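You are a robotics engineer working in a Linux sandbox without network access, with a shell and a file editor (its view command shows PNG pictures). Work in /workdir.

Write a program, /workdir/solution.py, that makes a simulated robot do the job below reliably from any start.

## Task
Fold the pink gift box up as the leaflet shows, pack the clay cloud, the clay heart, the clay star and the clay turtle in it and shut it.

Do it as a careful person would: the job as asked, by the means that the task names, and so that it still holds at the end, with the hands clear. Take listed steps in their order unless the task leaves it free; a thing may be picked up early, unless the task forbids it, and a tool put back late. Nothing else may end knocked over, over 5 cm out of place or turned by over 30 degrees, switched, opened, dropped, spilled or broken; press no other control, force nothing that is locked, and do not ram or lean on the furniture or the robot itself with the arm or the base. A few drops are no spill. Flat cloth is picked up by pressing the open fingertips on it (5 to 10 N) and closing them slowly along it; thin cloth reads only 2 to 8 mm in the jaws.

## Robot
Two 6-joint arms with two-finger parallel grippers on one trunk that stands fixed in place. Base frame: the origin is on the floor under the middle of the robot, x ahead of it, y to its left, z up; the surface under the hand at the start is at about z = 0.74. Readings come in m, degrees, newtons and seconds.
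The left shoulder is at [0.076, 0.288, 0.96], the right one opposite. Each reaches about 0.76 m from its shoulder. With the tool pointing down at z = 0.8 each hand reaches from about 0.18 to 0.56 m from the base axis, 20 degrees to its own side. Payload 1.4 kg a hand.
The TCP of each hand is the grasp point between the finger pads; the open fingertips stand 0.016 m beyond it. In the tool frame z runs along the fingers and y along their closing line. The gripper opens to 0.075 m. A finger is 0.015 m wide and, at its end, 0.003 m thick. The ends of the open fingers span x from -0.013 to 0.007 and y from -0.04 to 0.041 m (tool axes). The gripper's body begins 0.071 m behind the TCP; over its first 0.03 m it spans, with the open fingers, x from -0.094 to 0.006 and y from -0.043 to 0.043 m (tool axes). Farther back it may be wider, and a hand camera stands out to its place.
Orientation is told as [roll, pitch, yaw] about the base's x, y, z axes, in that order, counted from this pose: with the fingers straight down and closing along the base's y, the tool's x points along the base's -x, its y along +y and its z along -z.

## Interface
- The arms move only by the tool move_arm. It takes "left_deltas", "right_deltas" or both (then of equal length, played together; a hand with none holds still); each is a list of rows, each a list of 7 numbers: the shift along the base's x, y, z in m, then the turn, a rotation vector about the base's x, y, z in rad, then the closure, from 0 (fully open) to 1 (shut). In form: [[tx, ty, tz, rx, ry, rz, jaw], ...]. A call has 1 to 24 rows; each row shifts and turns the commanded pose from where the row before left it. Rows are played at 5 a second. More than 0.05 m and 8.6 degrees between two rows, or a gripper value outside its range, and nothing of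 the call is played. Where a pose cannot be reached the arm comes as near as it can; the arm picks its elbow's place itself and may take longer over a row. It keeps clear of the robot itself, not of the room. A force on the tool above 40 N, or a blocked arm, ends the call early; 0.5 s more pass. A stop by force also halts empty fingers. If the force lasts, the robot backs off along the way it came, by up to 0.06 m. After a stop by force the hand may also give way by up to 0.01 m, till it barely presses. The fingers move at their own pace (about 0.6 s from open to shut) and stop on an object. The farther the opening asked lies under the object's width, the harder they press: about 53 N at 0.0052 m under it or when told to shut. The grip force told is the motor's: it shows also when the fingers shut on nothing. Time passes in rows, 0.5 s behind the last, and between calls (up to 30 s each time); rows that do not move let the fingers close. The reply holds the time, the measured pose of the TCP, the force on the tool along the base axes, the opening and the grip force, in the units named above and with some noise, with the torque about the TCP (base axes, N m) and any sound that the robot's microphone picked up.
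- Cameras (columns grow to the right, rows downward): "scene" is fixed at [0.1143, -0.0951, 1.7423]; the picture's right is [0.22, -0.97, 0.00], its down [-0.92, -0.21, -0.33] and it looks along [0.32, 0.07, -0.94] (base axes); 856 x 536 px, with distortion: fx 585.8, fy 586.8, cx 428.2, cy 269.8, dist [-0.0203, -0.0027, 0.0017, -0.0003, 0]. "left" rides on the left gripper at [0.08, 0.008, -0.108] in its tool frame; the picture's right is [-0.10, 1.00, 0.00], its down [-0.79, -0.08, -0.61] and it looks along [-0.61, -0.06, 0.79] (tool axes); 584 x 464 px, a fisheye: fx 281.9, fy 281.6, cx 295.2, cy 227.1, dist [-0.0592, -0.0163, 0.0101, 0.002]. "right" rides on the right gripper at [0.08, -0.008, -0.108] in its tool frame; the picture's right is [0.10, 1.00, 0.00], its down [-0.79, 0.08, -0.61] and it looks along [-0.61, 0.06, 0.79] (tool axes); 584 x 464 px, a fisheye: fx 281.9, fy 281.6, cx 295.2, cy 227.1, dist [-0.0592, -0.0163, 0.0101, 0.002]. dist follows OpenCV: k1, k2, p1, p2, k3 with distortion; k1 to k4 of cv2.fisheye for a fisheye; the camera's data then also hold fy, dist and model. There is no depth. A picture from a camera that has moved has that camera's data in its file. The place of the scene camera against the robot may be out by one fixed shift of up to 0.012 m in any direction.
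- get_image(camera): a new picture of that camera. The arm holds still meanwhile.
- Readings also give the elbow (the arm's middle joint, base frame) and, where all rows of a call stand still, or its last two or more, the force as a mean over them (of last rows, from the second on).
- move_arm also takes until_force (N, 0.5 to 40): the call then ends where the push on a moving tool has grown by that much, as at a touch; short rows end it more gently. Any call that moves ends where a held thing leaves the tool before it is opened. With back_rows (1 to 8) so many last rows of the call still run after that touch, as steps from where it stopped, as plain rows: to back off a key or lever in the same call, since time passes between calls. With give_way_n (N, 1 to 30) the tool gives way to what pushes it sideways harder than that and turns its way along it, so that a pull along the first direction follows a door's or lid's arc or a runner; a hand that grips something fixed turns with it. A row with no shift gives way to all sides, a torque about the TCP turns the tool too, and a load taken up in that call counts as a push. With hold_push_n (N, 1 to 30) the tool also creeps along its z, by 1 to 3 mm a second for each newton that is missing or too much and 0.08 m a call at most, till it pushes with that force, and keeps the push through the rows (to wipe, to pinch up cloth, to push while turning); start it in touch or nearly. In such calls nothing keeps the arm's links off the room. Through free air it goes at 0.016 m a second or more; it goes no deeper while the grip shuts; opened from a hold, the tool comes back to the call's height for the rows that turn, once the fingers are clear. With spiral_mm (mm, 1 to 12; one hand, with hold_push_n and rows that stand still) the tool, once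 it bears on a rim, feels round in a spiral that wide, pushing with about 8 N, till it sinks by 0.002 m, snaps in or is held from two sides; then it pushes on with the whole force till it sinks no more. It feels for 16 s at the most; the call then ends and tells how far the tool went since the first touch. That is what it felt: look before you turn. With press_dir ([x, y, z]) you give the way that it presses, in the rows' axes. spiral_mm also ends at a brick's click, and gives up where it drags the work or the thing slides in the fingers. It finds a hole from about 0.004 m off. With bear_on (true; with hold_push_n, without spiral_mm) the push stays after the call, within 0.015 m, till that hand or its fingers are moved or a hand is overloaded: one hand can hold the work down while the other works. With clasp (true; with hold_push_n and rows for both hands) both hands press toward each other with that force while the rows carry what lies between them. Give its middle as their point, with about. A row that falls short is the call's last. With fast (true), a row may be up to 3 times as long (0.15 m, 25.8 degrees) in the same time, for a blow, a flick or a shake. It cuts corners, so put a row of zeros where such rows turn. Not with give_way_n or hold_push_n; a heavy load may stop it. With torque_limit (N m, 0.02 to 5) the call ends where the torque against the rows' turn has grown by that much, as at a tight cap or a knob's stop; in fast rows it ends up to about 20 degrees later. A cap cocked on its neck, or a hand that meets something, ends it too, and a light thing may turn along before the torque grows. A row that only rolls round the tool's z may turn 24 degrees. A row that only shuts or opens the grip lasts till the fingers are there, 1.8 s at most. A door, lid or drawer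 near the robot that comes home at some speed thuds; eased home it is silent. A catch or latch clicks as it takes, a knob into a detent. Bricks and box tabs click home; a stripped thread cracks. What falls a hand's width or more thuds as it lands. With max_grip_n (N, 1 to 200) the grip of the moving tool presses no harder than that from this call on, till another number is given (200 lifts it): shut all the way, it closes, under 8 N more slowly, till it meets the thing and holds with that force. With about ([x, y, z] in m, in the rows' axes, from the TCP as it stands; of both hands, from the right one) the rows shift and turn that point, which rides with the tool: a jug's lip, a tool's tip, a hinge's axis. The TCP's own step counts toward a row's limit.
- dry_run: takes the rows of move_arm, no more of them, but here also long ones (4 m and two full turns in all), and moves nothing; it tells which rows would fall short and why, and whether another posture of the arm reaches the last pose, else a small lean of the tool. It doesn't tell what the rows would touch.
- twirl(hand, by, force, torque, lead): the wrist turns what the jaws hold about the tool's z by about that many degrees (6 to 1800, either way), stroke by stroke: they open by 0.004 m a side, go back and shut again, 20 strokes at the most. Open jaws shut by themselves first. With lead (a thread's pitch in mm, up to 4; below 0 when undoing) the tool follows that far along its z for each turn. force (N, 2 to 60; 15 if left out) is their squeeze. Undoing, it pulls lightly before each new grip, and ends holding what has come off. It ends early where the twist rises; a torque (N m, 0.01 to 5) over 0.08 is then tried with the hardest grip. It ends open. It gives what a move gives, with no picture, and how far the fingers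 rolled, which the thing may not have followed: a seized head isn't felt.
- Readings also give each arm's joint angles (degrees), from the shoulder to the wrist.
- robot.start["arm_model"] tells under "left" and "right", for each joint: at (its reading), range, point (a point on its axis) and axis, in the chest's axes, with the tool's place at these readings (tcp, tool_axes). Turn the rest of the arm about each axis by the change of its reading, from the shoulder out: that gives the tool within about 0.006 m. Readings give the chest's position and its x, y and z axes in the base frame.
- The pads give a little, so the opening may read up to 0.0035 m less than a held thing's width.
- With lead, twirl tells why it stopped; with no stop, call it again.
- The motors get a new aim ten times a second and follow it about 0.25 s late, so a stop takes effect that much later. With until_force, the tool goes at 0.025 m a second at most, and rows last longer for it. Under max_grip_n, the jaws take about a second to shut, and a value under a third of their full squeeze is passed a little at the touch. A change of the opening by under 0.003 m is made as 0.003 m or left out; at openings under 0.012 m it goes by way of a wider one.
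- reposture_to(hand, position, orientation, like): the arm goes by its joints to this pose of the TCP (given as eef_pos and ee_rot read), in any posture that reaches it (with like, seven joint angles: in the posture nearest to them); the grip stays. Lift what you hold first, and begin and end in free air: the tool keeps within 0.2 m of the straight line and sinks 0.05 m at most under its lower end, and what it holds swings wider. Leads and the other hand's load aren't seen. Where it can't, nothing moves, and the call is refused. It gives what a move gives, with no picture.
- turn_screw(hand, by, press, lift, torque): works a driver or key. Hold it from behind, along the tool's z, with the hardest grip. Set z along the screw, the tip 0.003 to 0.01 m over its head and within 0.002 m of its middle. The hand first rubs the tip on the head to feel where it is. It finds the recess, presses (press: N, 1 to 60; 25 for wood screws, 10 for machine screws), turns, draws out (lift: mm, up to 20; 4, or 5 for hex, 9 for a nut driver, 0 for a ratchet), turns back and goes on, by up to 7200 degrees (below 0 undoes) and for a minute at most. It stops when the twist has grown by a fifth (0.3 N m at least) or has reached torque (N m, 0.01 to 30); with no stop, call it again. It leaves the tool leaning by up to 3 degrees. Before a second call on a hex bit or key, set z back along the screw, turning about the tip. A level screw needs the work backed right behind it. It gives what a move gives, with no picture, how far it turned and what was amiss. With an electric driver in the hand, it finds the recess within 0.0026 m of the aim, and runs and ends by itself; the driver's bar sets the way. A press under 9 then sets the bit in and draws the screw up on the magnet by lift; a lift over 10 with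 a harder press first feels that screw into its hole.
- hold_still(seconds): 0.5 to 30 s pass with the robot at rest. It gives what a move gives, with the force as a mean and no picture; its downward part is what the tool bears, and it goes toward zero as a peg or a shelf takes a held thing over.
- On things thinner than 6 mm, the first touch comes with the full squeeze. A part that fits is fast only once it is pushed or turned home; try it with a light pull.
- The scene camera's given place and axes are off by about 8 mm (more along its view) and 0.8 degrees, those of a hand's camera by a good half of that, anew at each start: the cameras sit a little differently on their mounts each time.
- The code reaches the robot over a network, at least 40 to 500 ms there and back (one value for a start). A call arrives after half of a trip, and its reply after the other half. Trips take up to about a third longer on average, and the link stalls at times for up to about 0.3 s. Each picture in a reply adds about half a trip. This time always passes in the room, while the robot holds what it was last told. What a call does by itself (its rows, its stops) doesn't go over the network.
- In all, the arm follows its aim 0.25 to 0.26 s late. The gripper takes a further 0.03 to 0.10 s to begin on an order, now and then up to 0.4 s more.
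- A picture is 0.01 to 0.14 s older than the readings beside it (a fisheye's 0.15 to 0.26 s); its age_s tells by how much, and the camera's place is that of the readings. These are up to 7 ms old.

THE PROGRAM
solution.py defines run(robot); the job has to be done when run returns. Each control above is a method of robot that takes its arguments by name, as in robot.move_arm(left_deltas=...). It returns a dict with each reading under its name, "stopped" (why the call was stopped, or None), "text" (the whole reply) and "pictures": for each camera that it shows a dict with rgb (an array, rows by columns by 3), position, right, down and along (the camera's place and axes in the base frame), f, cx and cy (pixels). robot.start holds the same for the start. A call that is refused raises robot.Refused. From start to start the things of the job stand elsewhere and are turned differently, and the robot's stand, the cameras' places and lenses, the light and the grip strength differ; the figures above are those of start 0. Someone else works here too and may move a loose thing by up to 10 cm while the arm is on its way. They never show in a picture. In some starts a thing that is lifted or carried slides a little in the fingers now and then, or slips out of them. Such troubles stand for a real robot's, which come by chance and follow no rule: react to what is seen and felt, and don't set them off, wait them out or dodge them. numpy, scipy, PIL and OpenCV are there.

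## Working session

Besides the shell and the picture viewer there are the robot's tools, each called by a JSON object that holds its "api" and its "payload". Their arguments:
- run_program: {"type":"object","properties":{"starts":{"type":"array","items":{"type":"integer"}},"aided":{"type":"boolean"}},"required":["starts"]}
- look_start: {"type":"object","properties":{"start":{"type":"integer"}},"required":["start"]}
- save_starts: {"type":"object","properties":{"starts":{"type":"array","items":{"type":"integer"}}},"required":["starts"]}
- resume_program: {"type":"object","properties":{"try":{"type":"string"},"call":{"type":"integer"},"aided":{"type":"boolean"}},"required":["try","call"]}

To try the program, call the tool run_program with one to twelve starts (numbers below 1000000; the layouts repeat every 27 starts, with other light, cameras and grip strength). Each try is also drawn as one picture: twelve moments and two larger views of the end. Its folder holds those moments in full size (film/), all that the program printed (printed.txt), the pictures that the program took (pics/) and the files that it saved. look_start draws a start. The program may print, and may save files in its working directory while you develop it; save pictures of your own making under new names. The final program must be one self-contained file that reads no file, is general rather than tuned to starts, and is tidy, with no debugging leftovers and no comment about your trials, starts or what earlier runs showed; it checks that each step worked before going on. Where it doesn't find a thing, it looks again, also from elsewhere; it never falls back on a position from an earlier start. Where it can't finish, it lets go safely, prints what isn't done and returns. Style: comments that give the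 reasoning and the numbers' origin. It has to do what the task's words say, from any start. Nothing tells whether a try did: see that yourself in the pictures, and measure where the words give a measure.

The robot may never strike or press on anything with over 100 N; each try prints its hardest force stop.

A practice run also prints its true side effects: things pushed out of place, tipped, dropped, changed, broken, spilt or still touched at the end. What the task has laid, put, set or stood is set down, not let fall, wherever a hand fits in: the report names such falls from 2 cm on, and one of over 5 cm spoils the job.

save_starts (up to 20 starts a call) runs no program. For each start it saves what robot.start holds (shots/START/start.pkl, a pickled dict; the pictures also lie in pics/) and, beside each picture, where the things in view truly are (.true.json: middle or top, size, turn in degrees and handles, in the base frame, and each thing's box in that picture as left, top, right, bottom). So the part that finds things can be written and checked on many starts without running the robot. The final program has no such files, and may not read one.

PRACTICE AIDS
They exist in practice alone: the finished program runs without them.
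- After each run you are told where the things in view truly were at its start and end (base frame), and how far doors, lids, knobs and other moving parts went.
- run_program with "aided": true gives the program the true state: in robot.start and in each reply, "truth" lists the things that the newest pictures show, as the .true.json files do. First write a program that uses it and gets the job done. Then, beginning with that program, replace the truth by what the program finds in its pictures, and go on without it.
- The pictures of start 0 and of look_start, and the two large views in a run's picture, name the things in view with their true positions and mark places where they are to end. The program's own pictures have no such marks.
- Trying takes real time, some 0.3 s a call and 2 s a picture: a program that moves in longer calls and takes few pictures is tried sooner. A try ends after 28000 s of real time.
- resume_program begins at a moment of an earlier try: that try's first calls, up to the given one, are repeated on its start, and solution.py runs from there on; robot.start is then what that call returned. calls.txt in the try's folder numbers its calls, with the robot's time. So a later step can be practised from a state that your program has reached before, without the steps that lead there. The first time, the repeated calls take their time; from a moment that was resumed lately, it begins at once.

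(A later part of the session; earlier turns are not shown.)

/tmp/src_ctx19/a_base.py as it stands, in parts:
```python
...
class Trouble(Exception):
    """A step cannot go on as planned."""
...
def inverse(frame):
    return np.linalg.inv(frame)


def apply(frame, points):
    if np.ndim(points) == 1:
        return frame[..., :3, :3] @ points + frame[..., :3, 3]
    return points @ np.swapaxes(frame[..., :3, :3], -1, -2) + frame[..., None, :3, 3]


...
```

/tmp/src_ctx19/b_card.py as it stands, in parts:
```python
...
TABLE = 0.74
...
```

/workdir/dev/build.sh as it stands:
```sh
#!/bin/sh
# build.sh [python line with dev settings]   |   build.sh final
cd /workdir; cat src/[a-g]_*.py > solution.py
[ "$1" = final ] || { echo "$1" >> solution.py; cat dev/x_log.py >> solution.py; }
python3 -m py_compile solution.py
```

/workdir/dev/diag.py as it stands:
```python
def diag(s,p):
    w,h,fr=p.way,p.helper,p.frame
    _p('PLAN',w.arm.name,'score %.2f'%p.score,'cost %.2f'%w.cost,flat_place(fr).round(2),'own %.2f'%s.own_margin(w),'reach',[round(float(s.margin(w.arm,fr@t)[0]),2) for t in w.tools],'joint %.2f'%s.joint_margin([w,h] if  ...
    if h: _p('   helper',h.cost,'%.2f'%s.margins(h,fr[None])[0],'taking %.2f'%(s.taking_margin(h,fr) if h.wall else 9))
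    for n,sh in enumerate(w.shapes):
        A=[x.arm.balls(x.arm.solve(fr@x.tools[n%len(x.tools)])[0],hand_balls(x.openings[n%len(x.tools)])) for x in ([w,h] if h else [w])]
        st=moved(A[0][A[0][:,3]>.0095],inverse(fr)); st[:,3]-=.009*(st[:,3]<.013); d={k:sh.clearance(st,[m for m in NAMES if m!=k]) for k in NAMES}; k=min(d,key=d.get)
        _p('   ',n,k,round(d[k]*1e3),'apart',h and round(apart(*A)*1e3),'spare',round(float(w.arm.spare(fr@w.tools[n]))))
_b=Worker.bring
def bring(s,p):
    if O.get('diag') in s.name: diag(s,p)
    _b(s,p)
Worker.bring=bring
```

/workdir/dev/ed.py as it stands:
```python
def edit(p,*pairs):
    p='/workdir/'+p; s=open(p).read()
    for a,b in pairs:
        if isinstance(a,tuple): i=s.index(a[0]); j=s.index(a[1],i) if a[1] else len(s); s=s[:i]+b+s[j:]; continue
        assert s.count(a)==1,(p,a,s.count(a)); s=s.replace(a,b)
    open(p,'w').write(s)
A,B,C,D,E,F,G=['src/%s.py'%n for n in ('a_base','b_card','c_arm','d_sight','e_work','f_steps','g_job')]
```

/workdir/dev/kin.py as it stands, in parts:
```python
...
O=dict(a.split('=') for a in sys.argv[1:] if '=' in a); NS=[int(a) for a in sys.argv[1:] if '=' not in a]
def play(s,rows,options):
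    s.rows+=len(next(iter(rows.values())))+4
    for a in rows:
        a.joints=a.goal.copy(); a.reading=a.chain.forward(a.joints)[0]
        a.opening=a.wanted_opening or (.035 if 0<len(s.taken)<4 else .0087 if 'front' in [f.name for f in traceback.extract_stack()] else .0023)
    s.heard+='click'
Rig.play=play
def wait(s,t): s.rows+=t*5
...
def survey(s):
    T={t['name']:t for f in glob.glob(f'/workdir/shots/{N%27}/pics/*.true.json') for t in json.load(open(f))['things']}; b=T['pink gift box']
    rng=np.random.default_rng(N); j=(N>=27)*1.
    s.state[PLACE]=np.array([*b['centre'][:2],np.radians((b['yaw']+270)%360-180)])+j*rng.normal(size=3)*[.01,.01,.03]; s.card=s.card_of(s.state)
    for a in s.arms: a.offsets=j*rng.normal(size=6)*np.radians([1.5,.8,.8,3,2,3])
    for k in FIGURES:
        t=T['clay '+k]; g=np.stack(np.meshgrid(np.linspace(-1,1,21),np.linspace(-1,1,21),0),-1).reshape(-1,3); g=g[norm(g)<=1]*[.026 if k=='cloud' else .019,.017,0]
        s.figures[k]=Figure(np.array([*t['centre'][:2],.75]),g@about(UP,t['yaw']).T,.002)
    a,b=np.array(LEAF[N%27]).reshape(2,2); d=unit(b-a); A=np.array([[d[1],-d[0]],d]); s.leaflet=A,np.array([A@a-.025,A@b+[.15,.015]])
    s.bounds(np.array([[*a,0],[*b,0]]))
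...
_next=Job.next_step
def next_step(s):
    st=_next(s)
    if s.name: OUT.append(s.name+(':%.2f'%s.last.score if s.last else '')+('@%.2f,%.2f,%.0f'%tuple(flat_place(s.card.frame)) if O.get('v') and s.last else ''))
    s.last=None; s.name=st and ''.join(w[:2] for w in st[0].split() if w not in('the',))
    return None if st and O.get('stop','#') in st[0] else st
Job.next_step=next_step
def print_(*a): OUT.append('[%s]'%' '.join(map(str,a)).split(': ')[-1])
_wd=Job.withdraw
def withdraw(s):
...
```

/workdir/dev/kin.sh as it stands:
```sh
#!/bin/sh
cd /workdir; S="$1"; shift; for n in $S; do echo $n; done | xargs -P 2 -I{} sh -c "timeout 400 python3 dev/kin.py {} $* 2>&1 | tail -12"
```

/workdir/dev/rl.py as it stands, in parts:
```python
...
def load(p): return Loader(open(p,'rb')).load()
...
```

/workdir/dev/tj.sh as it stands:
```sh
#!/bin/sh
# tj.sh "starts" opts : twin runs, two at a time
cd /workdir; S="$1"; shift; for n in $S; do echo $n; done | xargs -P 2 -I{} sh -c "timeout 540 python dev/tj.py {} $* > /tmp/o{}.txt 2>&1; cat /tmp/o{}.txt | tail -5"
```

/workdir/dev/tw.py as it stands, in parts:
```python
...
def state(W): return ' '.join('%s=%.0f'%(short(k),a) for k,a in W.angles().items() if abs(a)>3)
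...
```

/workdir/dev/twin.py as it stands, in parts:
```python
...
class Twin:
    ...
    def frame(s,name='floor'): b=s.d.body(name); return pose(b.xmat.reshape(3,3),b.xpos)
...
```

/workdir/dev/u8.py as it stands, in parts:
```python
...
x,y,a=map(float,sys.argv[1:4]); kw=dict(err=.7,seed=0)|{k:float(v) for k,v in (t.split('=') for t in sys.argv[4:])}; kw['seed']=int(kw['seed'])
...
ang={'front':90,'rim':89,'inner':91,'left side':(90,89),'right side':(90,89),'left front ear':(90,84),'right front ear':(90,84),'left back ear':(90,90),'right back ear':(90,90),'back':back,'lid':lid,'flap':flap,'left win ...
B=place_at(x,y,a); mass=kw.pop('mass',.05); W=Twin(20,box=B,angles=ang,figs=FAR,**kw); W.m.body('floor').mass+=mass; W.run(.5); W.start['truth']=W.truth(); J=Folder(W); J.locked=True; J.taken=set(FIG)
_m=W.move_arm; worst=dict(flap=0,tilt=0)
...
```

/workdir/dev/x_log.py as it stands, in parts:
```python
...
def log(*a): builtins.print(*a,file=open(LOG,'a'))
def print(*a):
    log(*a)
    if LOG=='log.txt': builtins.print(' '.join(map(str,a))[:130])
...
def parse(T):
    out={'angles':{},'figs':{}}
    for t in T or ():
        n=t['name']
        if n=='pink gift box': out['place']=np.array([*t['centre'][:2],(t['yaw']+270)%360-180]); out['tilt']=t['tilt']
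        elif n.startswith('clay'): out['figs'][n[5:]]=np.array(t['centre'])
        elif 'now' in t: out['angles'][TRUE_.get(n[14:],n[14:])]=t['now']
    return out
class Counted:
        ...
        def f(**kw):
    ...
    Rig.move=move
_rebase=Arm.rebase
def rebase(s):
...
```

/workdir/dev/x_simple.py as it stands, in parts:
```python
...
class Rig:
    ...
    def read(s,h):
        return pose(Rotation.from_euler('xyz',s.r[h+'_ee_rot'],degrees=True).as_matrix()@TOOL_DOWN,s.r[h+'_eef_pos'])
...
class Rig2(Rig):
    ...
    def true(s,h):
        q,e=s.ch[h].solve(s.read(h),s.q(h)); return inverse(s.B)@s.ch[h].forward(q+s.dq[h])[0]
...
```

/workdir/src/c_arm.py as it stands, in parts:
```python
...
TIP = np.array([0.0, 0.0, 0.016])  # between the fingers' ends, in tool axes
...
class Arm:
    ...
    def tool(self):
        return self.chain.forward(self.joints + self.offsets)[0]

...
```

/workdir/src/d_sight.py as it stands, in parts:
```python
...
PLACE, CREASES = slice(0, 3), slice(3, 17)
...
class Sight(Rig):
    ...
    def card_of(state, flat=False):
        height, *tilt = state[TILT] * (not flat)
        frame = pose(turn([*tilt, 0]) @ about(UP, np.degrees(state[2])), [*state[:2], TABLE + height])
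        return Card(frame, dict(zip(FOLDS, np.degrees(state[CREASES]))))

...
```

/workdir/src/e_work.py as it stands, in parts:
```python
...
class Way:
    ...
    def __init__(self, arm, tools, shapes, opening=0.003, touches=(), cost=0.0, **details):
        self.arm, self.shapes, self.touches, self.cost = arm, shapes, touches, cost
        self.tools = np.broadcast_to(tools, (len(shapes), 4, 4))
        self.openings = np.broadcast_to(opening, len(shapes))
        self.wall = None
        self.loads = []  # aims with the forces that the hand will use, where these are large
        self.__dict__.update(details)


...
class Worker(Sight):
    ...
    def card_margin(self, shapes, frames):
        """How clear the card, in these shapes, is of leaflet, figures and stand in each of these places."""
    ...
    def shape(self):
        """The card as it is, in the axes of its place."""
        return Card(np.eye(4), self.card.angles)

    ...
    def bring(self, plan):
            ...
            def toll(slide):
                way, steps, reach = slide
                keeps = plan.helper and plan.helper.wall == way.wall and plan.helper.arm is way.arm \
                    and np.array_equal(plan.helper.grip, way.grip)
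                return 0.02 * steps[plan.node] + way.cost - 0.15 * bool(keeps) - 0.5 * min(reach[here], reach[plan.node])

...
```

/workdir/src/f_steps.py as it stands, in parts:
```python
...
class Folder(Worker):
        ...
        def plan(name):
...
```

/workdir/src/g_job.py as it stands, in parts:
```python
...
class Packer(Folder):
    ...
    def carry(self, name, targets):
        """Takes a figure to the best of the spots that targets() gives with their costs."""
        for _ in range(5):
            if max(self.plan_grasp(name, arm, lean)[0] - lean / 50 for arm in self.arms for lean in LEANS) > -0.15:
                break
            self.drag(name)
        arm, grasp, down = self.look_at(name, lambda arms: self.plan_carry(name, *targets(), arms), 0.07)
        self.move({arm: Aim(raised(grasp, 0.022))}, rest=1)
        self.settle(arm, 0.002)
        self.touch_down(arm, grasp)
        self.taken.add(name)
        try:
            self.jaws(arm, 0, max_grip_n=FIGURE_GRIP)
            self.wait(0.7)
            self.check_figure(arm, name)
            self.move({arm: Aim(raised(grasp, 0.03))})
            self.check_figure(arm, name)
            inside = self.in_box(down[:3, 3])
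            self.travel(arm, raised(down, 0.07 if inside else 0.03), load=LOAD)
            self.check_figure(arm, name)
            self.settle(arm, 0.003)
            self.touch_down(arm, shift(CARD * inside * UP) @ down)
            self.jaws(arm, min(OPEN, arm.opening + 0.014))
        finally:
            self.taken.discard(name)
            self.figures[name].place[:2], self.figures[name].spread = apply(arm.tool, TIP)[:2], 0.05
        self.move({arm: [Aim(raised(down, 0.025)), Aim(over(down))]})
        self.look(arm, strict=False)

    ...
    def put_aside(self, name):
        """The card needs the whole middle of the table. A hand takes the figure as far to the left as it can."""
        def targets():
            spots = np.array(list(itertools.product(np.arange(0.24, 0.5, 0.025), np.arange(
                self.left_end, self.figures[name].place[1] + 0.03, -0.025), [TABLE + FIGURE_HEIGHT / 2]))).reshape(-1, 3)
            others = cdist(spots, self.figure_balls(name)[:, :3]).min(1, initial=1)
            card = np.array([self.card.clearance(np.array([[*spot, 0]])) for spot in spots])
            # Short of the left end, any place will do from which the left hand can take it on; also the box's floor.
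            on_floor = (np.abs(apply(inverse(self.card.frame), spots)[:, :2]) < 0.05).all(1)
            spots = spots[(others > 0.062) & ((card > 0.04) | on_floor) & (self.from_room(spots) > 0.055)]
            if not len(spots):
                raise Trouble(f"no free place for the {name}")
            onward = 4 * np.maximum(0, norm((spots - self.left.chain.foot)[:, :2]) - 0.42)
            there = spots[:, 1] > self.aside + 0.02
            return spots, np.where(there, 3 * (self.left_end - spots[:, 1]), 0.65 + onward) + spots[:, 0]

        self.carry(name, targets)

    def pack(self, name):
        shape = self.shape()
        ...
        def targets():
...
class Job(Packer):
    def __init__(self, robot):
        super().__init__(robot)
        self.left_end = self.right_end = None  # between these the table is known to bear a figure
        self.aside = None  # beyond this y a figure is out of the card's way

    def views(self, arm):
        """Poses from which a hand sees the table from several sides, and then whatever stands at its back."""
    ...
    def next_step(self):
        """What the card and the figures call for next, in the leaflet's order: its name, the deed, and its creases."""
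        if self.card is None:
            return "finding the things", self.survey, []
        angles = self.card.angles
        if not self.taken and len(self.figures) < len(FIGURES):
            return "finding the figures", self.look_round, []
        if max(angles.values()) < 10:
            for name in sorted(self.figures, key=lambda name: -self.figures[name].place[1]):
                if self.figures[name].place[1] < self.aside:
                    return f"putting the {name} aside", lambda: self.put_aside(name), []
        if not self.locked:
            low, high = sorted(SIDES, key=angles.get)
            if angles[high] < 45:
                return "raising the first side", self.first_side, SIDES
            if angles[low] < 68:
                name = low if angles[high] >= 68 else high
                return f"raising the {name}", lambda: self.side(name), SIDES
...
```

```bash
cd /workdir; cat src/c_arm.py
```

```text
# ---------------------------------------------------------------------------
# The arms
# ---------------------------------------------------------------------------
OPEN = 0.075
TIP = np.array([0.0, 0.0, 0.016])  # between the fingers' ends, in tool axes
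GAINS = np.array([80, 80, 80, 10, 10, 10.0])  # N m per rad by which a joint yields
LAG = np.radians([0.3, 0.55, 0.55, 0.4, 0.42, 0.38])  # how far friction keeps a joint behind
STAND = (0.18, 0.93)  # the plate that the arms stand on ends at this x and lies under this z
# The parts of a hand that stick out most, as balls: camera, the body's corners, motor, wrist, fingertips.
BULK = np.array([(0.085, 0, -0.112, 0.022), *[(x, y, -0.086, 0.016) for x in (-0.08, -0.008) for y in (-0.028, 0.028)],
                 (-0.044, 0, -0.14, 0.034), (-0.044, 0, -0.185, 0.042), (0, 0, -0.02, 0.01)])


def hand_balls(opening, tool=np.eye(4)):
    """The gripper as balls (x, y, z, radius)."""
    balls = []
    for depth in (0.001, 0.012, 0.026, 0.042, 0.06, 0.076):
        # A finger is a pyramid: its back slants by 45 degrees, its outer face by 16.
        radius = 0.0015 + 0.145 * depth
        for x in np.linspace(0.006 - radius, radius - 0.009 - depth, 2 + int(depth / 0.018)):
            balls += [(x, s * (opening / 2 + radius), TIP[2] - depth, radius) for s in (1, -1)]
    balls += [(x, y, -0.086, 0.016) for x in (-0.08, -0.056, -0.032, -0.008) for y in (-0.028, 0, 0.028)]
    balls += [(-0.044, 0, z, 0.034) for z in (-0.115, -0.14, -0.166)]  # the motor
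    balls += [(x, 0, -0.115, 0.01) for x in (0, 0.02, 0.04, 0.06)] + [BULK[0]]  # the camera on its stalk
    return moved(np.array(balls), tool)


def moved(balls, frame):
    return np.column_stack([apply(frame, balls[:, :3]), balls[:, 3]])


def apart(balls, others):
    return (cdist(balls[:, :3], others[:, :3]) - balls[:, 3:] - others[:, 3]).min(initial=1)


def from_stand(points):
    return np.maximum(points[..., 0] - STAND[0], points[..., 2] - STAND[1])


def backed(tool, distance):
    return tool @ shift([0, 0, -distance])


class Aim:
    """A pose of the tool, the force that a point of it is to put on the world there, and the jaws' opening."""

    def __init__(self, tool, force=(0, 0, 0), point=TIP, opening=None):
        self.tool, self.force, self.point = tool, np.array(force, float), np.array(point, float)
        self.opening = opening

    def toward(self, other, share):
        opening = None if other.opening is None else self.opening + share * (other.opening - self.opening)
        return Aim(between(self.tool, other.tool, share), self.force + share * (other.force - self.force),
                   other.point, opening)

    def within(self, frame):
        """This aim, which was given in the axes of a frame."""
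        return Aim(frame @ self.tool, frame[:3, :3] @ self.force, self.point, self.opening)

    def pushing(self, force):
        return Aim(self.tool, force, self.point, self.opening)


class Arm:
    def __init__(self, name, start):
        self.name = name
        self.side = 1 if name == "left" else -1
        self.chain = Chain(start["arm_model"][name], np.array(start["chest position"]))
        self.offsets = np.zeros(6)  # true joints minus read joints
        self.trim = np.zeros(6)  # what the command needs besides, as learnt from the readings
        self.note(start)
        self.mount = inverse(self.reading) @ View(start["pictures"][name]).frame
        self.wanted_opening = OPEN
        self.restart(self.reading)
        self.doubts = []

    def note(self, reply):
        angles = Rotation.from_euler("xyz", reply[self.name + "_ee_rot"], degrees=True)
        self.reading = pose(angles.as_matrix() @ TOOL_DOWN, reply[self.name + "_eef_pos"])
        self.joints = self.chain.solve(self.reading)[0]
        self.opening, self.grip = reply[self.name + "_opening"], reply[self.name + "_gripper_force"]

    def restart(self, command):
        """After a stop, the next rows count from about this pose."""
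        self.command = command
        self.goal = self.loaded = self.joints
        self.way = np.zeros(6)
        self.force, self.point = np.zeros(3), TIP
        self.doubts = [1, 1, 1 / 2, 1 / 3]

    def rebase(self):
        """In free air the tool is where it was sent. That shows it if the robot has cut rows short unnoticed."""
        miss = gap(self.chain.forward(self.goal)[0], self.reading)
        if norm(miss * [1, 1, 1, 0.2, 0.2, 0.2]) > 0.011:
            self.doubts = [1, 1 / 2, 1 / 3]
        if self.doubts:
            miss *= self.doubts.pop(0)
            self.command = pose(turn(miss[3:]) @ self.command[:3, :3], self.command[:3, 3] + miss[:3])

    @property
    def tool(self):
        return self.chain.forward(self.joints + self.offsets)[0]

    @property
    def aim(self):
        return Aim(self.chain.forward(self.goal + self.offsets)[0], self.force, self.point, self.wanted_opening)

    def solve(self, tool):
        """True joints for a pose, and the degrees to spare; the robot limits the joints as it reads them."""
        joints, spare = self.chain.solve(tool)
        read = joints - self.offsets
        room = np.minimum(np.minimum(joints, read) - self.chain.low, self.chain.high - np.maximum(joints, read))
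        return joints, np.minimum(spare, np.degrees(room.min(-1)))

    def spare(self, tool):
        return self.solve(tool)[1]

    def bearing(self, aim):
        """The joints to ask for: beyond the aim by what they yield under its force."""
        joints = self.chain.solve(aim.tool)[0]
        return joints - self.offsets + self.chain.jacobian(joints, apply(aim.tool, aim.point)) @ aim.force / GAINS

    def command_for(self, aim):
        """The pose to ask for next. It is ahead by what the joints' friction takes."""
        self.goal, self.force, self.point = self.chain.solve(aim.tool)[0] - self.offsets, aim.force, aim.point
        if aim.opening is not None:
            self.wanted_opening = aim.opening
        loaded = self.bearing(aim)
        self.way = np.clip(self.way + (loaded - self.loaded) / np.radians(0.25), -1, 1)
        self.loaded = loaded
        return self.chain.forward(np.clip(loaded + self.trim + LAG * self.way, self.chain.low, self.chain.high))[0]

    def balls(self, joints=None, hand=None):
        """The whole arm as balls, at these true joints or where it was sent."""
        tool, (shoulder, elbow, wrist, centre), axes = self.chain.forward(
            self.goal + self.offsets if joints is None else joints)
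        links = np.vstack([np.linspace(shoulder, elbow, 5)[2:], np.linspace(elbow, wrist, 6)[1:],
                           (wrist + centre) / 2])
        # The motor of the fifth joint sticks out along its axis, to 0.1 m from the wrist's centre.
        motor = np.array([[0, 0.048], [0, 0.071], [0.25, 0.071]]) @ [wrist - centre, -axes[4]] + centre
        return np.vstack([moved(hand_balls(self.wanted_opening) if hand is None else hand, tool),
                          np.column_stack([links, np.full(len(links), 0.042)]), np.column_stack([motor, [0.034] * 3])])


def route(arm, end, clearance, margin=0.02):
    """Joint waypoints to the end; near its ends a route may be as tight as they are."""
    chain, start = arm.chain, arm.goal + arm.offsets
    ends = [(joints, clearance(joints)) for joints in (start, end)]
    levers = np.array([0.45, 0.45, 0.4, 0.25, 0.2, 0.12])  # m of the hand's way for each rad

    def length(*path):
        return norm(np.diff(path, axis=0) * levers).sum()

    def free(a, b):
        count = int(length(a, b) / 0.012) + 1
        for share in sorted(np.arange(1, count + 1) / count, key=lambda share: abs(share - 0.5)):
            joints = a + share * (b - a)
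            if clearance(joints) < min(margin, *(tight - 0.002 + 0.15 * length(joints, q) for q, tight in ends)):
                return False
        return True

    def exits(joints):
        """The pose itself, and places straight back from it or above it that can be had freely."""
        tool = chain.forward(joints)[0]
        found = [[joints]]
        for way in (UP, -tool[:3, 2]):
            path = [joints]
            for distance in (0.02, 0.05, 0.09, 0.14):
                farther, spare = arm.solve(shift(way * distance) @ tool)
                if spare < 3 or not free(path[-1], farther):
                    break
                path = path + [farther]
                found.append(path)
        return found

    outs, ins = exits(start), [path[::-1] for path in exits(end)]
    for out, back in sorted(itertools.product(outs, ins), key=lambda pair: length(*pair[0], *pair[1])):
        if free(out[-1], back[0]):
            return out + back
    # Else trees grow from both ends till they meet.
    chance = np.random.default_rng(0)
    for attempt in range(500):
        out, back = outs[chance.integers(len(outs))], ins[chance.integers(len(ins))]
        via = out[-1] + chance.random() * (back[0] - out[-1]) + chance.normal(size=6) * (0.03 + attempt / 6000) / levers
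        if (via < chain.low).any() or (via > chain.high).any() or arm.spare(chain.forward(via)[0]) < 5 \
                or clearance(via) < margin:
            continue
        out, back = min(outs, key=lambda path: length(path[-1], via)), min(ins, key=lambda path: length(via, path[0]))
        there, onward = free(out[-1], via), free(via, back[0])
        outs += [out + [via]] * there
        ins += [[via] + back] * onward
        if there and onward:
            path, shorter = out + [via] + back, [start]
            while len(path) > 1:
                path = path[next((n for n in range(len(path) - 1, 1, -1) if free(path[0], path[n])), 1):]
                shorter.append(path[0])
            return shorter
    if margin > 0.006:
        return route(arm, end, clearance, margin / 2)
    raise Trouble(f"no free way for the {arm.name} arm")


class Rig:
    """Both arms, moved by aims in the true base frame."""

    def __init__(self, robot):
        self.robot = robot
        self.left, self.right = self.arms = Arm("left", robot.start), Arm("right", robot.start)
        self.heard = ""

    def other(self, arm):
        return self.right if arm is self.left else self.left

    def move(self, paths, step=0.012, rest=0, **options):
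        """Takes each arm through its aims, in step with the other; step is the way per row in m."""
        paths = {arm: aims if isinstance(aims, list) else [aims] for arm, aims in paths.items()}
        for arm, aims in paths.items():
            if arm.spare(np.array([aim.tool for aim in aims])).min() < -3:
                raise Trouble(f"the {arm.name} hand cannot reach that far")
        rows = {arm: [] for arm in paths}
        for number in range(max(map(len, paths.values()))):
            legs = {arm: (arm.aim, aims[min(number, len(aims) - 1)]) for arm, aims in paths.items()}
            count = 1 + int(max(max(norm(gap(a.tool, b.tool) * [1, 1, 1, 0.15, 0.15, 0.15]) / step,
                                    norm(b.force - a.force) / 8) for a, b in legs.values()))
            for share in np.arange(1, count + 1) / count:
                self.add_rows(rows, {arm: arm.command_for(a.toward(b, share)) for arm, (a, b) in legs.items()})
        for _ in range(rest):
            self.add_rows(rows, {arm: arm.command for arm in paths})
        self.play(rows, options)

    @staticmethod
    def add_rows(rows, commands):
        """Rows are kept as pairs of the pose that they start from and their seven numbers."""
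        deltas = {arm: gap(arm.command, command) for arm, command in commands.items()}
        # A row may be 0.05 m and 0.15 rad long.
        count = 1 + int(max(max(norm(d[:3]) / 0.049, norm(d[3:]) / 0.148) for d in deltas.values()))
        for arm, delta in deltas.items():
            row = [*map(float, delta / count), float(np.clip(1 - arm.wanted_opening / OPEN, 0, 1))]
            rows[arm] += [(between(arm.command, commands[arm], n / count), row) for n in range(count)]
            arm.command = commands[arm]

    def play(self, rows, options):
        total = len(next(iter(rows.values())))
        size = -(-total // -(-total // 24))
        for first in range(0, total, size):
            try:
                reply = self.robot.move_arm(
                    **{arm.name + "_deltas": [row for _, row in rows[arm][first:first + size]] for arm in rows}, **options)
                why, played = reply["stopped"] or next((key for key in reply if "out of reach" in key), None), first + size
            except self.robot.Refused as refusal:
                reply, why, played = self.robot.hold_still(seconds=0.5), str(refusal), first
            self.note(reply)
            if why:
                for arm in self.arms if reply["stopped"] else rows:
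                    arm.restart(arm.reading if reply["stopped"] else rows[arm][played][0] if played < total else arm.command)
                raise Trouble(why)

    def note(self, reply):
        self.heard += reply.get("heard") or ""
        for arm in self.arms:
            arm.note(reply)

    def wait(self, seconds):
        self.note(self.robot.hold_still(seconds=seconds))

    def settle(self, arm, within=0.0015):
        """In free air: brings the fingertips nearer to their aim than friction left them."""
        for _ in range(3):
            if norm(apply(arm.tool, TIP) - apply(arm.aim.tool, TIP)) < within:
                return
            miss = np.clip(arm.goal - arm.joints, -0.02, 0.02)
            way = np.where(np.abs(miss) > np.radians(0.15), np.sign(miss), arm.way)
            # A joint that turns back gets only part of what friction may take, so that it does not overshoot.
            arm.way, arm.trim = way, np.clip(arm.trim + miss - 0.5 * LAG * (way - arm.way), -0.03, 0.03)
            self.move({arm: arm.aim}, rest=1)

    def jaws(self, arm, opening, **options):
        arm.wanted_opening = opening
        self.move({arm: arm.aim}, rest=3, **options)

    def loosely(self, arm, aims, **options):
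        """A move in which card slides or snaps. The robot stops at that as at a lost load or a knock; then go on."""
        other = self.other(arm)
        paths, hold = {arm: aims}, other.aim
        for left in (2, 1, 0):
            try:
                return self.move(paths, **options)
            except Trouble as trouble:
                if not left or "left the tool" not in str(trouble) and "40 N" not in str(trouble):
                    raise
                paths = {arm: aims[-1] if isinstance(aims, list) else aims, other: hold}

    def steer(self, arm, aim, force, most=15.0):
        """Takes a fingertip to its aim against a load, by pushing harder while it lags; gives the force it took."""
        for _ in range(3):
            self.loosely(arm, aim.pushing(force), step=0.008)
            place = apply(aim.tool, aim.point)
            miss = place - apply(arm.tool, aim.point)
            if norm(miss) < 0.002:
                break
            levers = arm.chain.jacobian(arm.joints + arm.offsets, place)
            force = force + 0.7 * np.linalg.solve(levers.T / GAINS @ levers, miss)
            force *= min(1, most / norm(force))
        return force
```

```bash
cd /workdir; python - <<'E'
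import re
s=open('dev/kin.py').read()
s=s.replace("    s.heard+='click'\n","    if 'lock' in [f.name for f in traceback.extract_stack()]: s.heard+='click'\n")
s=s.replace("s.state[PLACE]=np.array([*b['centre'][:2],np.radians((b['yaw']+270)%360-180)])+j*rng.normal(size=3)*[.01,.01,.03];","s.state[PLACE]=np.array([*b['centre'][:2],np.radians((b['yaw']+270)%360-180)])+j*rng.normal(size=3)*[.01,.01,.03];")
s=s.replace("    st=_next(s)\n","""    st=_next(s)
    if st and 'first' in st[0] and O.get('shove') and not hasattr(s,'shoved'):
        s.shoved=1; rng=np.random.default_rng(N+5)
        for _ in range(200):
            a=rng.uniform(0,6.3); d=[*rng.uniform(.05,.1)*np.array([np.cos(a),np.sin(a)]),rng.uniform(-.35,.35)]; x=s.state.copy(); x[PLACE]+=d
            if s.card_margin([s.shape()],s.card_of(x).frame[None])[0]>-.5: s.state=x; s.card=s.card_of(x); OUT.append('shove%s'%np.round(d,2)); break
""")
open('dev/kin.py','w').write(s)
s=open('dev/u8.py').read(); s=s.replace('J.locked=True',"J.heard='click'"); open('dev/u8.py','w').write(s)
E
grep -n "locked" dev/*.py | cut -c1-160; dev/kin.sh "19 8 14 3"
```

```text
dev/x_log.py:180:        if s.card and s.locked and s.card.angles['flap']>60: s.taken=set(FIGURES)
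19 ok 90s robot 1034s puclas putuas putuas pustas pustas rafisi:0.93 rarisi:0.89 fo4ea:0.58 fo3ea:0.39 fo2ea:0.51 fo1ea:0.47 rafr:0.49 rofrov:0.80 raba:0.76 belewi:0.62 beriwi:0.40 befl:0.86 pahe:0.97 pacl past patu shli:0.58
8 ok 95s robot 1102s puclas <t r0.72 l64 ro-44 b22> <t r0.63 l52 ro-0 b22> <t r0.60 l36 ro-0 b22> putuas putuas <s r0.55 l28 ro-0 b22> pustas pustas rafisi:1.00 rarisi:0.83 fo4ea:0.57 fo3ea:0.38 fo2ea:0.48 fo1ea:0.46 rafr:0.50 rofrov:0.80 raba:0.79 belewi:0.62 beriwi:0.41 befl:0.85 pahe:0.87 past pacl patu shli:0.54
3 LEFT putting the heart aside 4s robot 195s <t r0.29 l44 ro17 b22> putuas pustas pustas <h r0.53 l52 ro-0 b8> puheas puheas [no free place for the heart] puheas [no free place for the heart] puheas [no free place for the heart] puheas [no free place for the heart] puheas [no free place for the heart] puheas [no free place for the heart] puheas [no free place for the heart] puheas
14 ok 75s robot 1169s puheas puclas <t r0.72 l64 ro-44 b22> <t r0.63 l44 ro-0 b22> putuas putuas <s r0.57 l32 ro-0 b22> pustas pustas rafisi:1.00 rarisi:0.86 fo4ea:0.57 fo3ea:0.63 fo2ea:0.00 fo1ea:0.39 rafr:0.39 rofrov:0.49 raba:0.74 belewi:0.36 beriwi:0.44 befl:0.79 pacl:0.87 pahe past patu shli:0.34
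```

```bash
cd /workdir; (dev/tj.sh 19 stop=aside; tail -5 /tmp/tw19/log.txt) ; python - <<'E'
import json,glob
for N in (3,):
    T={t['name']:t for f in glob.glob(f'/workdir/shots/{N}/pics/*.true.json') for t in json.load(open(f))['things']}
    for k,t in T.items():
        if 'now' not in t: print(k,t.get('centre'),t.get('size'),t.get('yaw'))
E
ls shots/3/pics; sed -n 6p dev/x_truth.py | cut -c1-600
```

```text
  figs heart [337 318][-1 -2] star [ 477 -171][-2  2] turtle [ 368 -169][-1  2] cloud [422 205][-2 -2]
  survey [-1.  0. -0.] leaflet [0.56 0.14 0.52 0.57] left_end 0.41 [[-0.3, 0.4, 0.1, -0.6, 0.2, -0.5], [0.4, 0.1, 0.1, 0.2, -0.3, 0.2]]
STEP 41 t=59 putting the cloud aside
DEV STOP before putting the cloud aside
wall 25 peak 11 {'front': -0.0, 'rim': 0.0, 'inner': 0.0, 'back': -0.0, 'lid': -0.0, 'flap': 0.0, 'left side': 0.0, 'left front ear': 0.0, 'left back ear': 0.0, 'left wing': -0.0, 'right side': 0.0, 'right front ear': -0.0, 'right back ear': 0.0, 'right wing': -0.0} {'cloud': [0.064, 0.193, 0.009], 'heart': [-0.028, 0.301, 0.009], 'star': [0.139, -0.184, 0.009], 'turtle': [0.029, -0.188, 0.009]}
pink gift box [0.416, -0.057, 0.741] [0.153, 0.163, 0.003] 170.0
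clay cloud [0.644, 0.155, 0.749] [0.053, 0.031, 0.018] 78.0
pink gift box inside None [0.126, 0.126] 170.0
clay heart [0.587, -0.27, 0.749] [0.038, 0.038, 0.018] -73.0
clay star [0.262, -0.202, 0.749] [0.039, 0.038, 0.018] -92.0
clay turtle [0.22, -0.063, 0.749] [0.032, 0.038, 0.018] 86.0
000_left.json
000_left.png
000_left.true.json
000_right.json
000_right.png
000_right.true.json
000_scene.json
000_scene.png
000_scene.true.json
LEAF={0:(.60,.06,.58,.5),1:(.54,.1,.65,.5),2:(.64,.16,.66,.56),3:(.65,-.21,1.05,-.21),4:(.45,.22,.53,.6),5:(.59,.22,.66,.6),6:(.61,-.01,.69,.42),7:(.65,.16,.66,.56),8:(.65,.14,.66,.54),9:(.59,.12,.6,.52),10:(.65,.14,.68,.54),11:(.55,.08,.58,.48),12:(.57,.09,.57,.49),13:(.53,.14,.6,.54),14:(.61,.04,.66,.44),15:(.65,.14,.65,.54),16:(.57,.16,.55,.56),17:(.59,.02,.58,.42),18:(.65,.08,.62,.48),19:(.57,.16,.54,.56),20:(.65,.14,.62,.54),21:(.55,.06,.58,.46),22:(.63,.02,.6,.42),23:(.59,.06,.56,.46),24:(.63,.06,.68,.46),25:(.61,.04,.58,.44),26:(.57,-.04,.52,.36)}
```

View /workdir/shots/3/pics/000_scene.png

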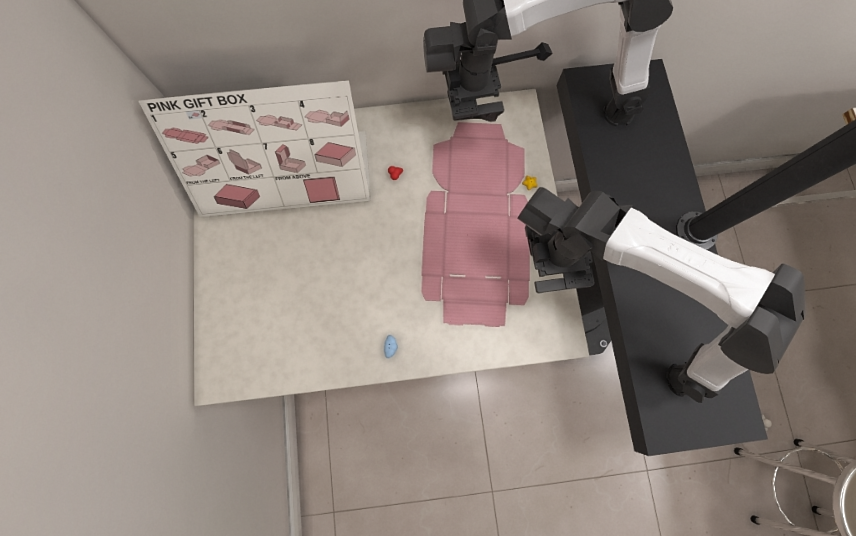

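```bash
cd /workdir; cat > /tmp/e.py <<'E'
exec(open('/workdir/dev/ed.py').read())
edit(G,("""            if not len(spots):
                raise Trouble(f"no free place for the {name}")
""","""            if not len(spots):
                self.left_lying.add(name)
                raise Trouble(f"no free place for the {name}")
"""),
("""        self.carry(name, targets)

    def pack""","""        targets()
        self.carry(name, targets)

    def pack"""),
("""        self.aside = None  # beyond this y a figure is out of the card's way
""","""        self.aside = None  # beyond this y a figure is out of the card's way
        self.left_lying = set()  # figures for which there is no better place
"""),
("if self.figures[name].place[1] < self.aside:","if self.figures[name].place[1] < self.aside and name not in self.left_lying:"))
E
python /tmp/e.py; dev/kin.sh "3 30" v=1
```

```text
3 LEFT f(lambda pair: self.plan_first_side(*pair, slides), pairs))
           ~~~~~~~~~~^^^^^^^^^^^^^^^^^^^^^^^^^^^^^^^^^^^^^^^^^^^^^^^^^^^^^^^^^^^^^^^^^^^^^^^
  File "/workdir/src/e_work.py", line 382, in bring
    way, steps, _ = min((slide for slide in plan.slides if slide[1][plan.node] < np.inf), key=toll)
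                    ~~~^^^^^^^^^^^^^^^^^^^^^^^^^^^^^^^^^^^^^^^^^^^^^^^^^^^^^^^^^^^^^^^^^^^^^^^^^^^^
  File "/workdir/src/e_work.py", line 379, in toll
    and np.array_equal(plan.helper.grip, way.grip)
                       ^^^^^^^^^^^^^^^^
AttributeError: 'Way' object has no attribute 'grip'
 9s robot 183s <t r0.29 l44 ro17 b22> putuas pustas pustas <h r0.53 l52 ro-0 b8> puheas puheas [no free place for the heart] puheas
30 LEFT f(lambda pair: self.plan_first_side(*pair, slides), pairs))
           ~~~~~~~~~~^^^^^^^^^^^^^^^^^^^^^^^^^^^^^^^^^^^^^^^^^^^^^^^^^^^^^^^^^^^^^^^^^^^^^^^
  File "/workdir/src/e_work.py", line 382, in bring
    way, steps, _ = min((slide for slide in plan.slides if slide[1][plan.node] < np.inf), key=toll)
                    ~~~^^^^^^^^^^^^^^^^^^^^^^^^^^^^^^^^^^^^^^^^^^^^^^^^^^^^^^^^^^^^^^^^^^^^^^^^^^^^
  File "/workdir/src/e_work.py", line 379, in toll
    and np.array_equal(plan.helper.grip, way.grip)
                       ^^^^^^^^^^^^^^^^
AttributeError: 'Way' object has no attribute 'grip'
 9s robot 186s <t r0.29 l44 ro17 b22> putuas pustas pustas <h r0.53 l52 ro-0 b8> <h r0.47 l40 ro-0 b22> puheas puheas
```

```bash
cd /workdir; cat > /tmp/e.py <<'E'
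exec(open('/workdir/dev/ed.py').read())
edit(E,("        self.wall = None\n        self.loads","        self.wall = self.grip = None\n        self.loads"),
("keeps = plan.helper and plan.helper.wall == way.wall","keeps = way.wall and plan.helper and plan.helper.wall == way.wall"))
E
python /tmp/e.py; dev/kin.sh "3 30" v=1
```

```text
30 LEFT raising the right side 17s robot 430s <t r0.29 l44 ro17 b22> putuas pustas pustas <h r0.53 l52 ro-0 b8> <h r0.47 l40 ro-0 b22> puheas puheas rafisi:0.71@0.45,-0.03,-152 rafisi:1.00@0.45,-0.03,-152 [no way to reach it] rarisi:0.97@0.45,-0.03,-152 [no way to reach it] rarisi [no way to reach it] rarisi [no way to reach it] rarisi [no way to reach it] rarisi [no way to reach it] rarisi [no way to reach it] rarisi
3 LEFT raising the right side 17s robot 432s <t r0.29 l44 ro17 b22> putuas pustas pustas <h r0.53 l52 ro-0 b8> puheas puheas [no free place for the heart] puheas rafisi:-0.14@0.46,-0.04,-150 rafisi:1.00@0.46,-0.04,-150 [no way to reach it] rarisi:1.00@0.46,-0.04,-150 [no way to reach it] rarisi [no way to reach it] rarisi [no way to reach it] rarisi [no way to reach it] rarisi [no way to reach it] rarisi [no way to reach it] rarisi
```

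```bash
cd /workdir; python - <<'E'
s=open('dev/x_log.py').read()
s=s.replace("out['figs'][n[5:]]=np.array(t['centre'])","out['figs'][n[5:]]=np.array(t['centre']); out.setdefault('yaws',{})[n[5:]]=(t['yaw'],t.get('tilt'))")
s=s.replace("_rebase=Arm.rebase","""_check=Packer.check_figure
def check(s,arm,name):
    T=parse(s.robot.truth); line=traceback.extract_stack()[-2].lineno; first=getattr(s,'lastcheck',1e9)>=line; s.lastcheck=line
    if first and name in T['figs']:
        y=np.degrees(np.arctan2(*arm.tool[1::-1,1])); s.graspline='   grasp %d %s %s rel %.0f lean %.0f tilt %s at %s tipz %.1f op'%(s.robot.n,name,arm.name,(y-T['yaws'][name][0])%180,np.degrees(np.arccos(-arm.tool[2,2])),T['yaws'][name][1],(apply(inverse(arm.tool),T['figs'][name])*1e3).round(1),(apply(arm.tool,TIP)[2]-TABLE)*1e3)
    elif first: s.graspline='   grasp ?'
    log(s.graspline if first else '      then','%.1f g %.0f'%(arm.opening*1e3,arm.grip)); _check(arm,name)
Packer.check_figure=check
_rebase=Arm.rebase""",1)
open('dev/x_log.py','w').write(s)
E
timeout 300 python dev/tj.py 19 t=100; tail -12 /tmp/tw19/log.txt; dev/build.sh "PEEK=True; STOP=lambda s,r,name: len(TROUBLES)>=7 or r.clock>1900"; cp -r src /tmp/src_065; (dev/kin.sh "$(seq 27 53)" shove=1 stop=ears > /tmp/kin_shove.txt 2>&1 &) 
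```

```text
  figs heart [336 319][-2 -1] star [ 477 -171][-2  2] turtle [ 368 -169][-1  2] cloud [264 409][-1 -3]
STEP 55 t=81 putting the turtle aside
   look 59 r ok 110/0 [-1  0  0] 
   grasp 63 turtle right rel 129 lean 0 tilt None at [-7.4 -0.3  5.7] tipz -1.3 op 34.3 g 12
      then 34.2 g 12
      then 33.9 g 12
   look 71 r ok 104/0 [-1  1  0] 
  state [ 0.349  0.019 -2.996] 
  figs heart [336 319][-2 -1] star [ 475 -173][-4  0] turtle [313  61][-1  1] cloud [264 409][-1 -3]
STEP 71 t=111 putting the turtle aside
DEV STOP before putting the turtle aside
wall 38 peak 11 {'front': -0.0, 'rim': 0.0, 'inner': 0.0, 'back': 0.0, 'lid': -0.0, 'flap': 0.0, 'left side': 0.0, 'left front ear': 0.0, 'left back ear': 0.0, 'left wing': 0.0, 'right side': 0.0, 'right front ear': 0.0, 'right back ear': -0.0, 'right wing': -0.0} {'cloud': [-0.106, 0.389, 0.009], 'heart': [-0.028, 0.301, 0.009], 'star': [0.139, -0.184, 0.009], 'turtle': [-0.039, 0.04, 0.012]}
```

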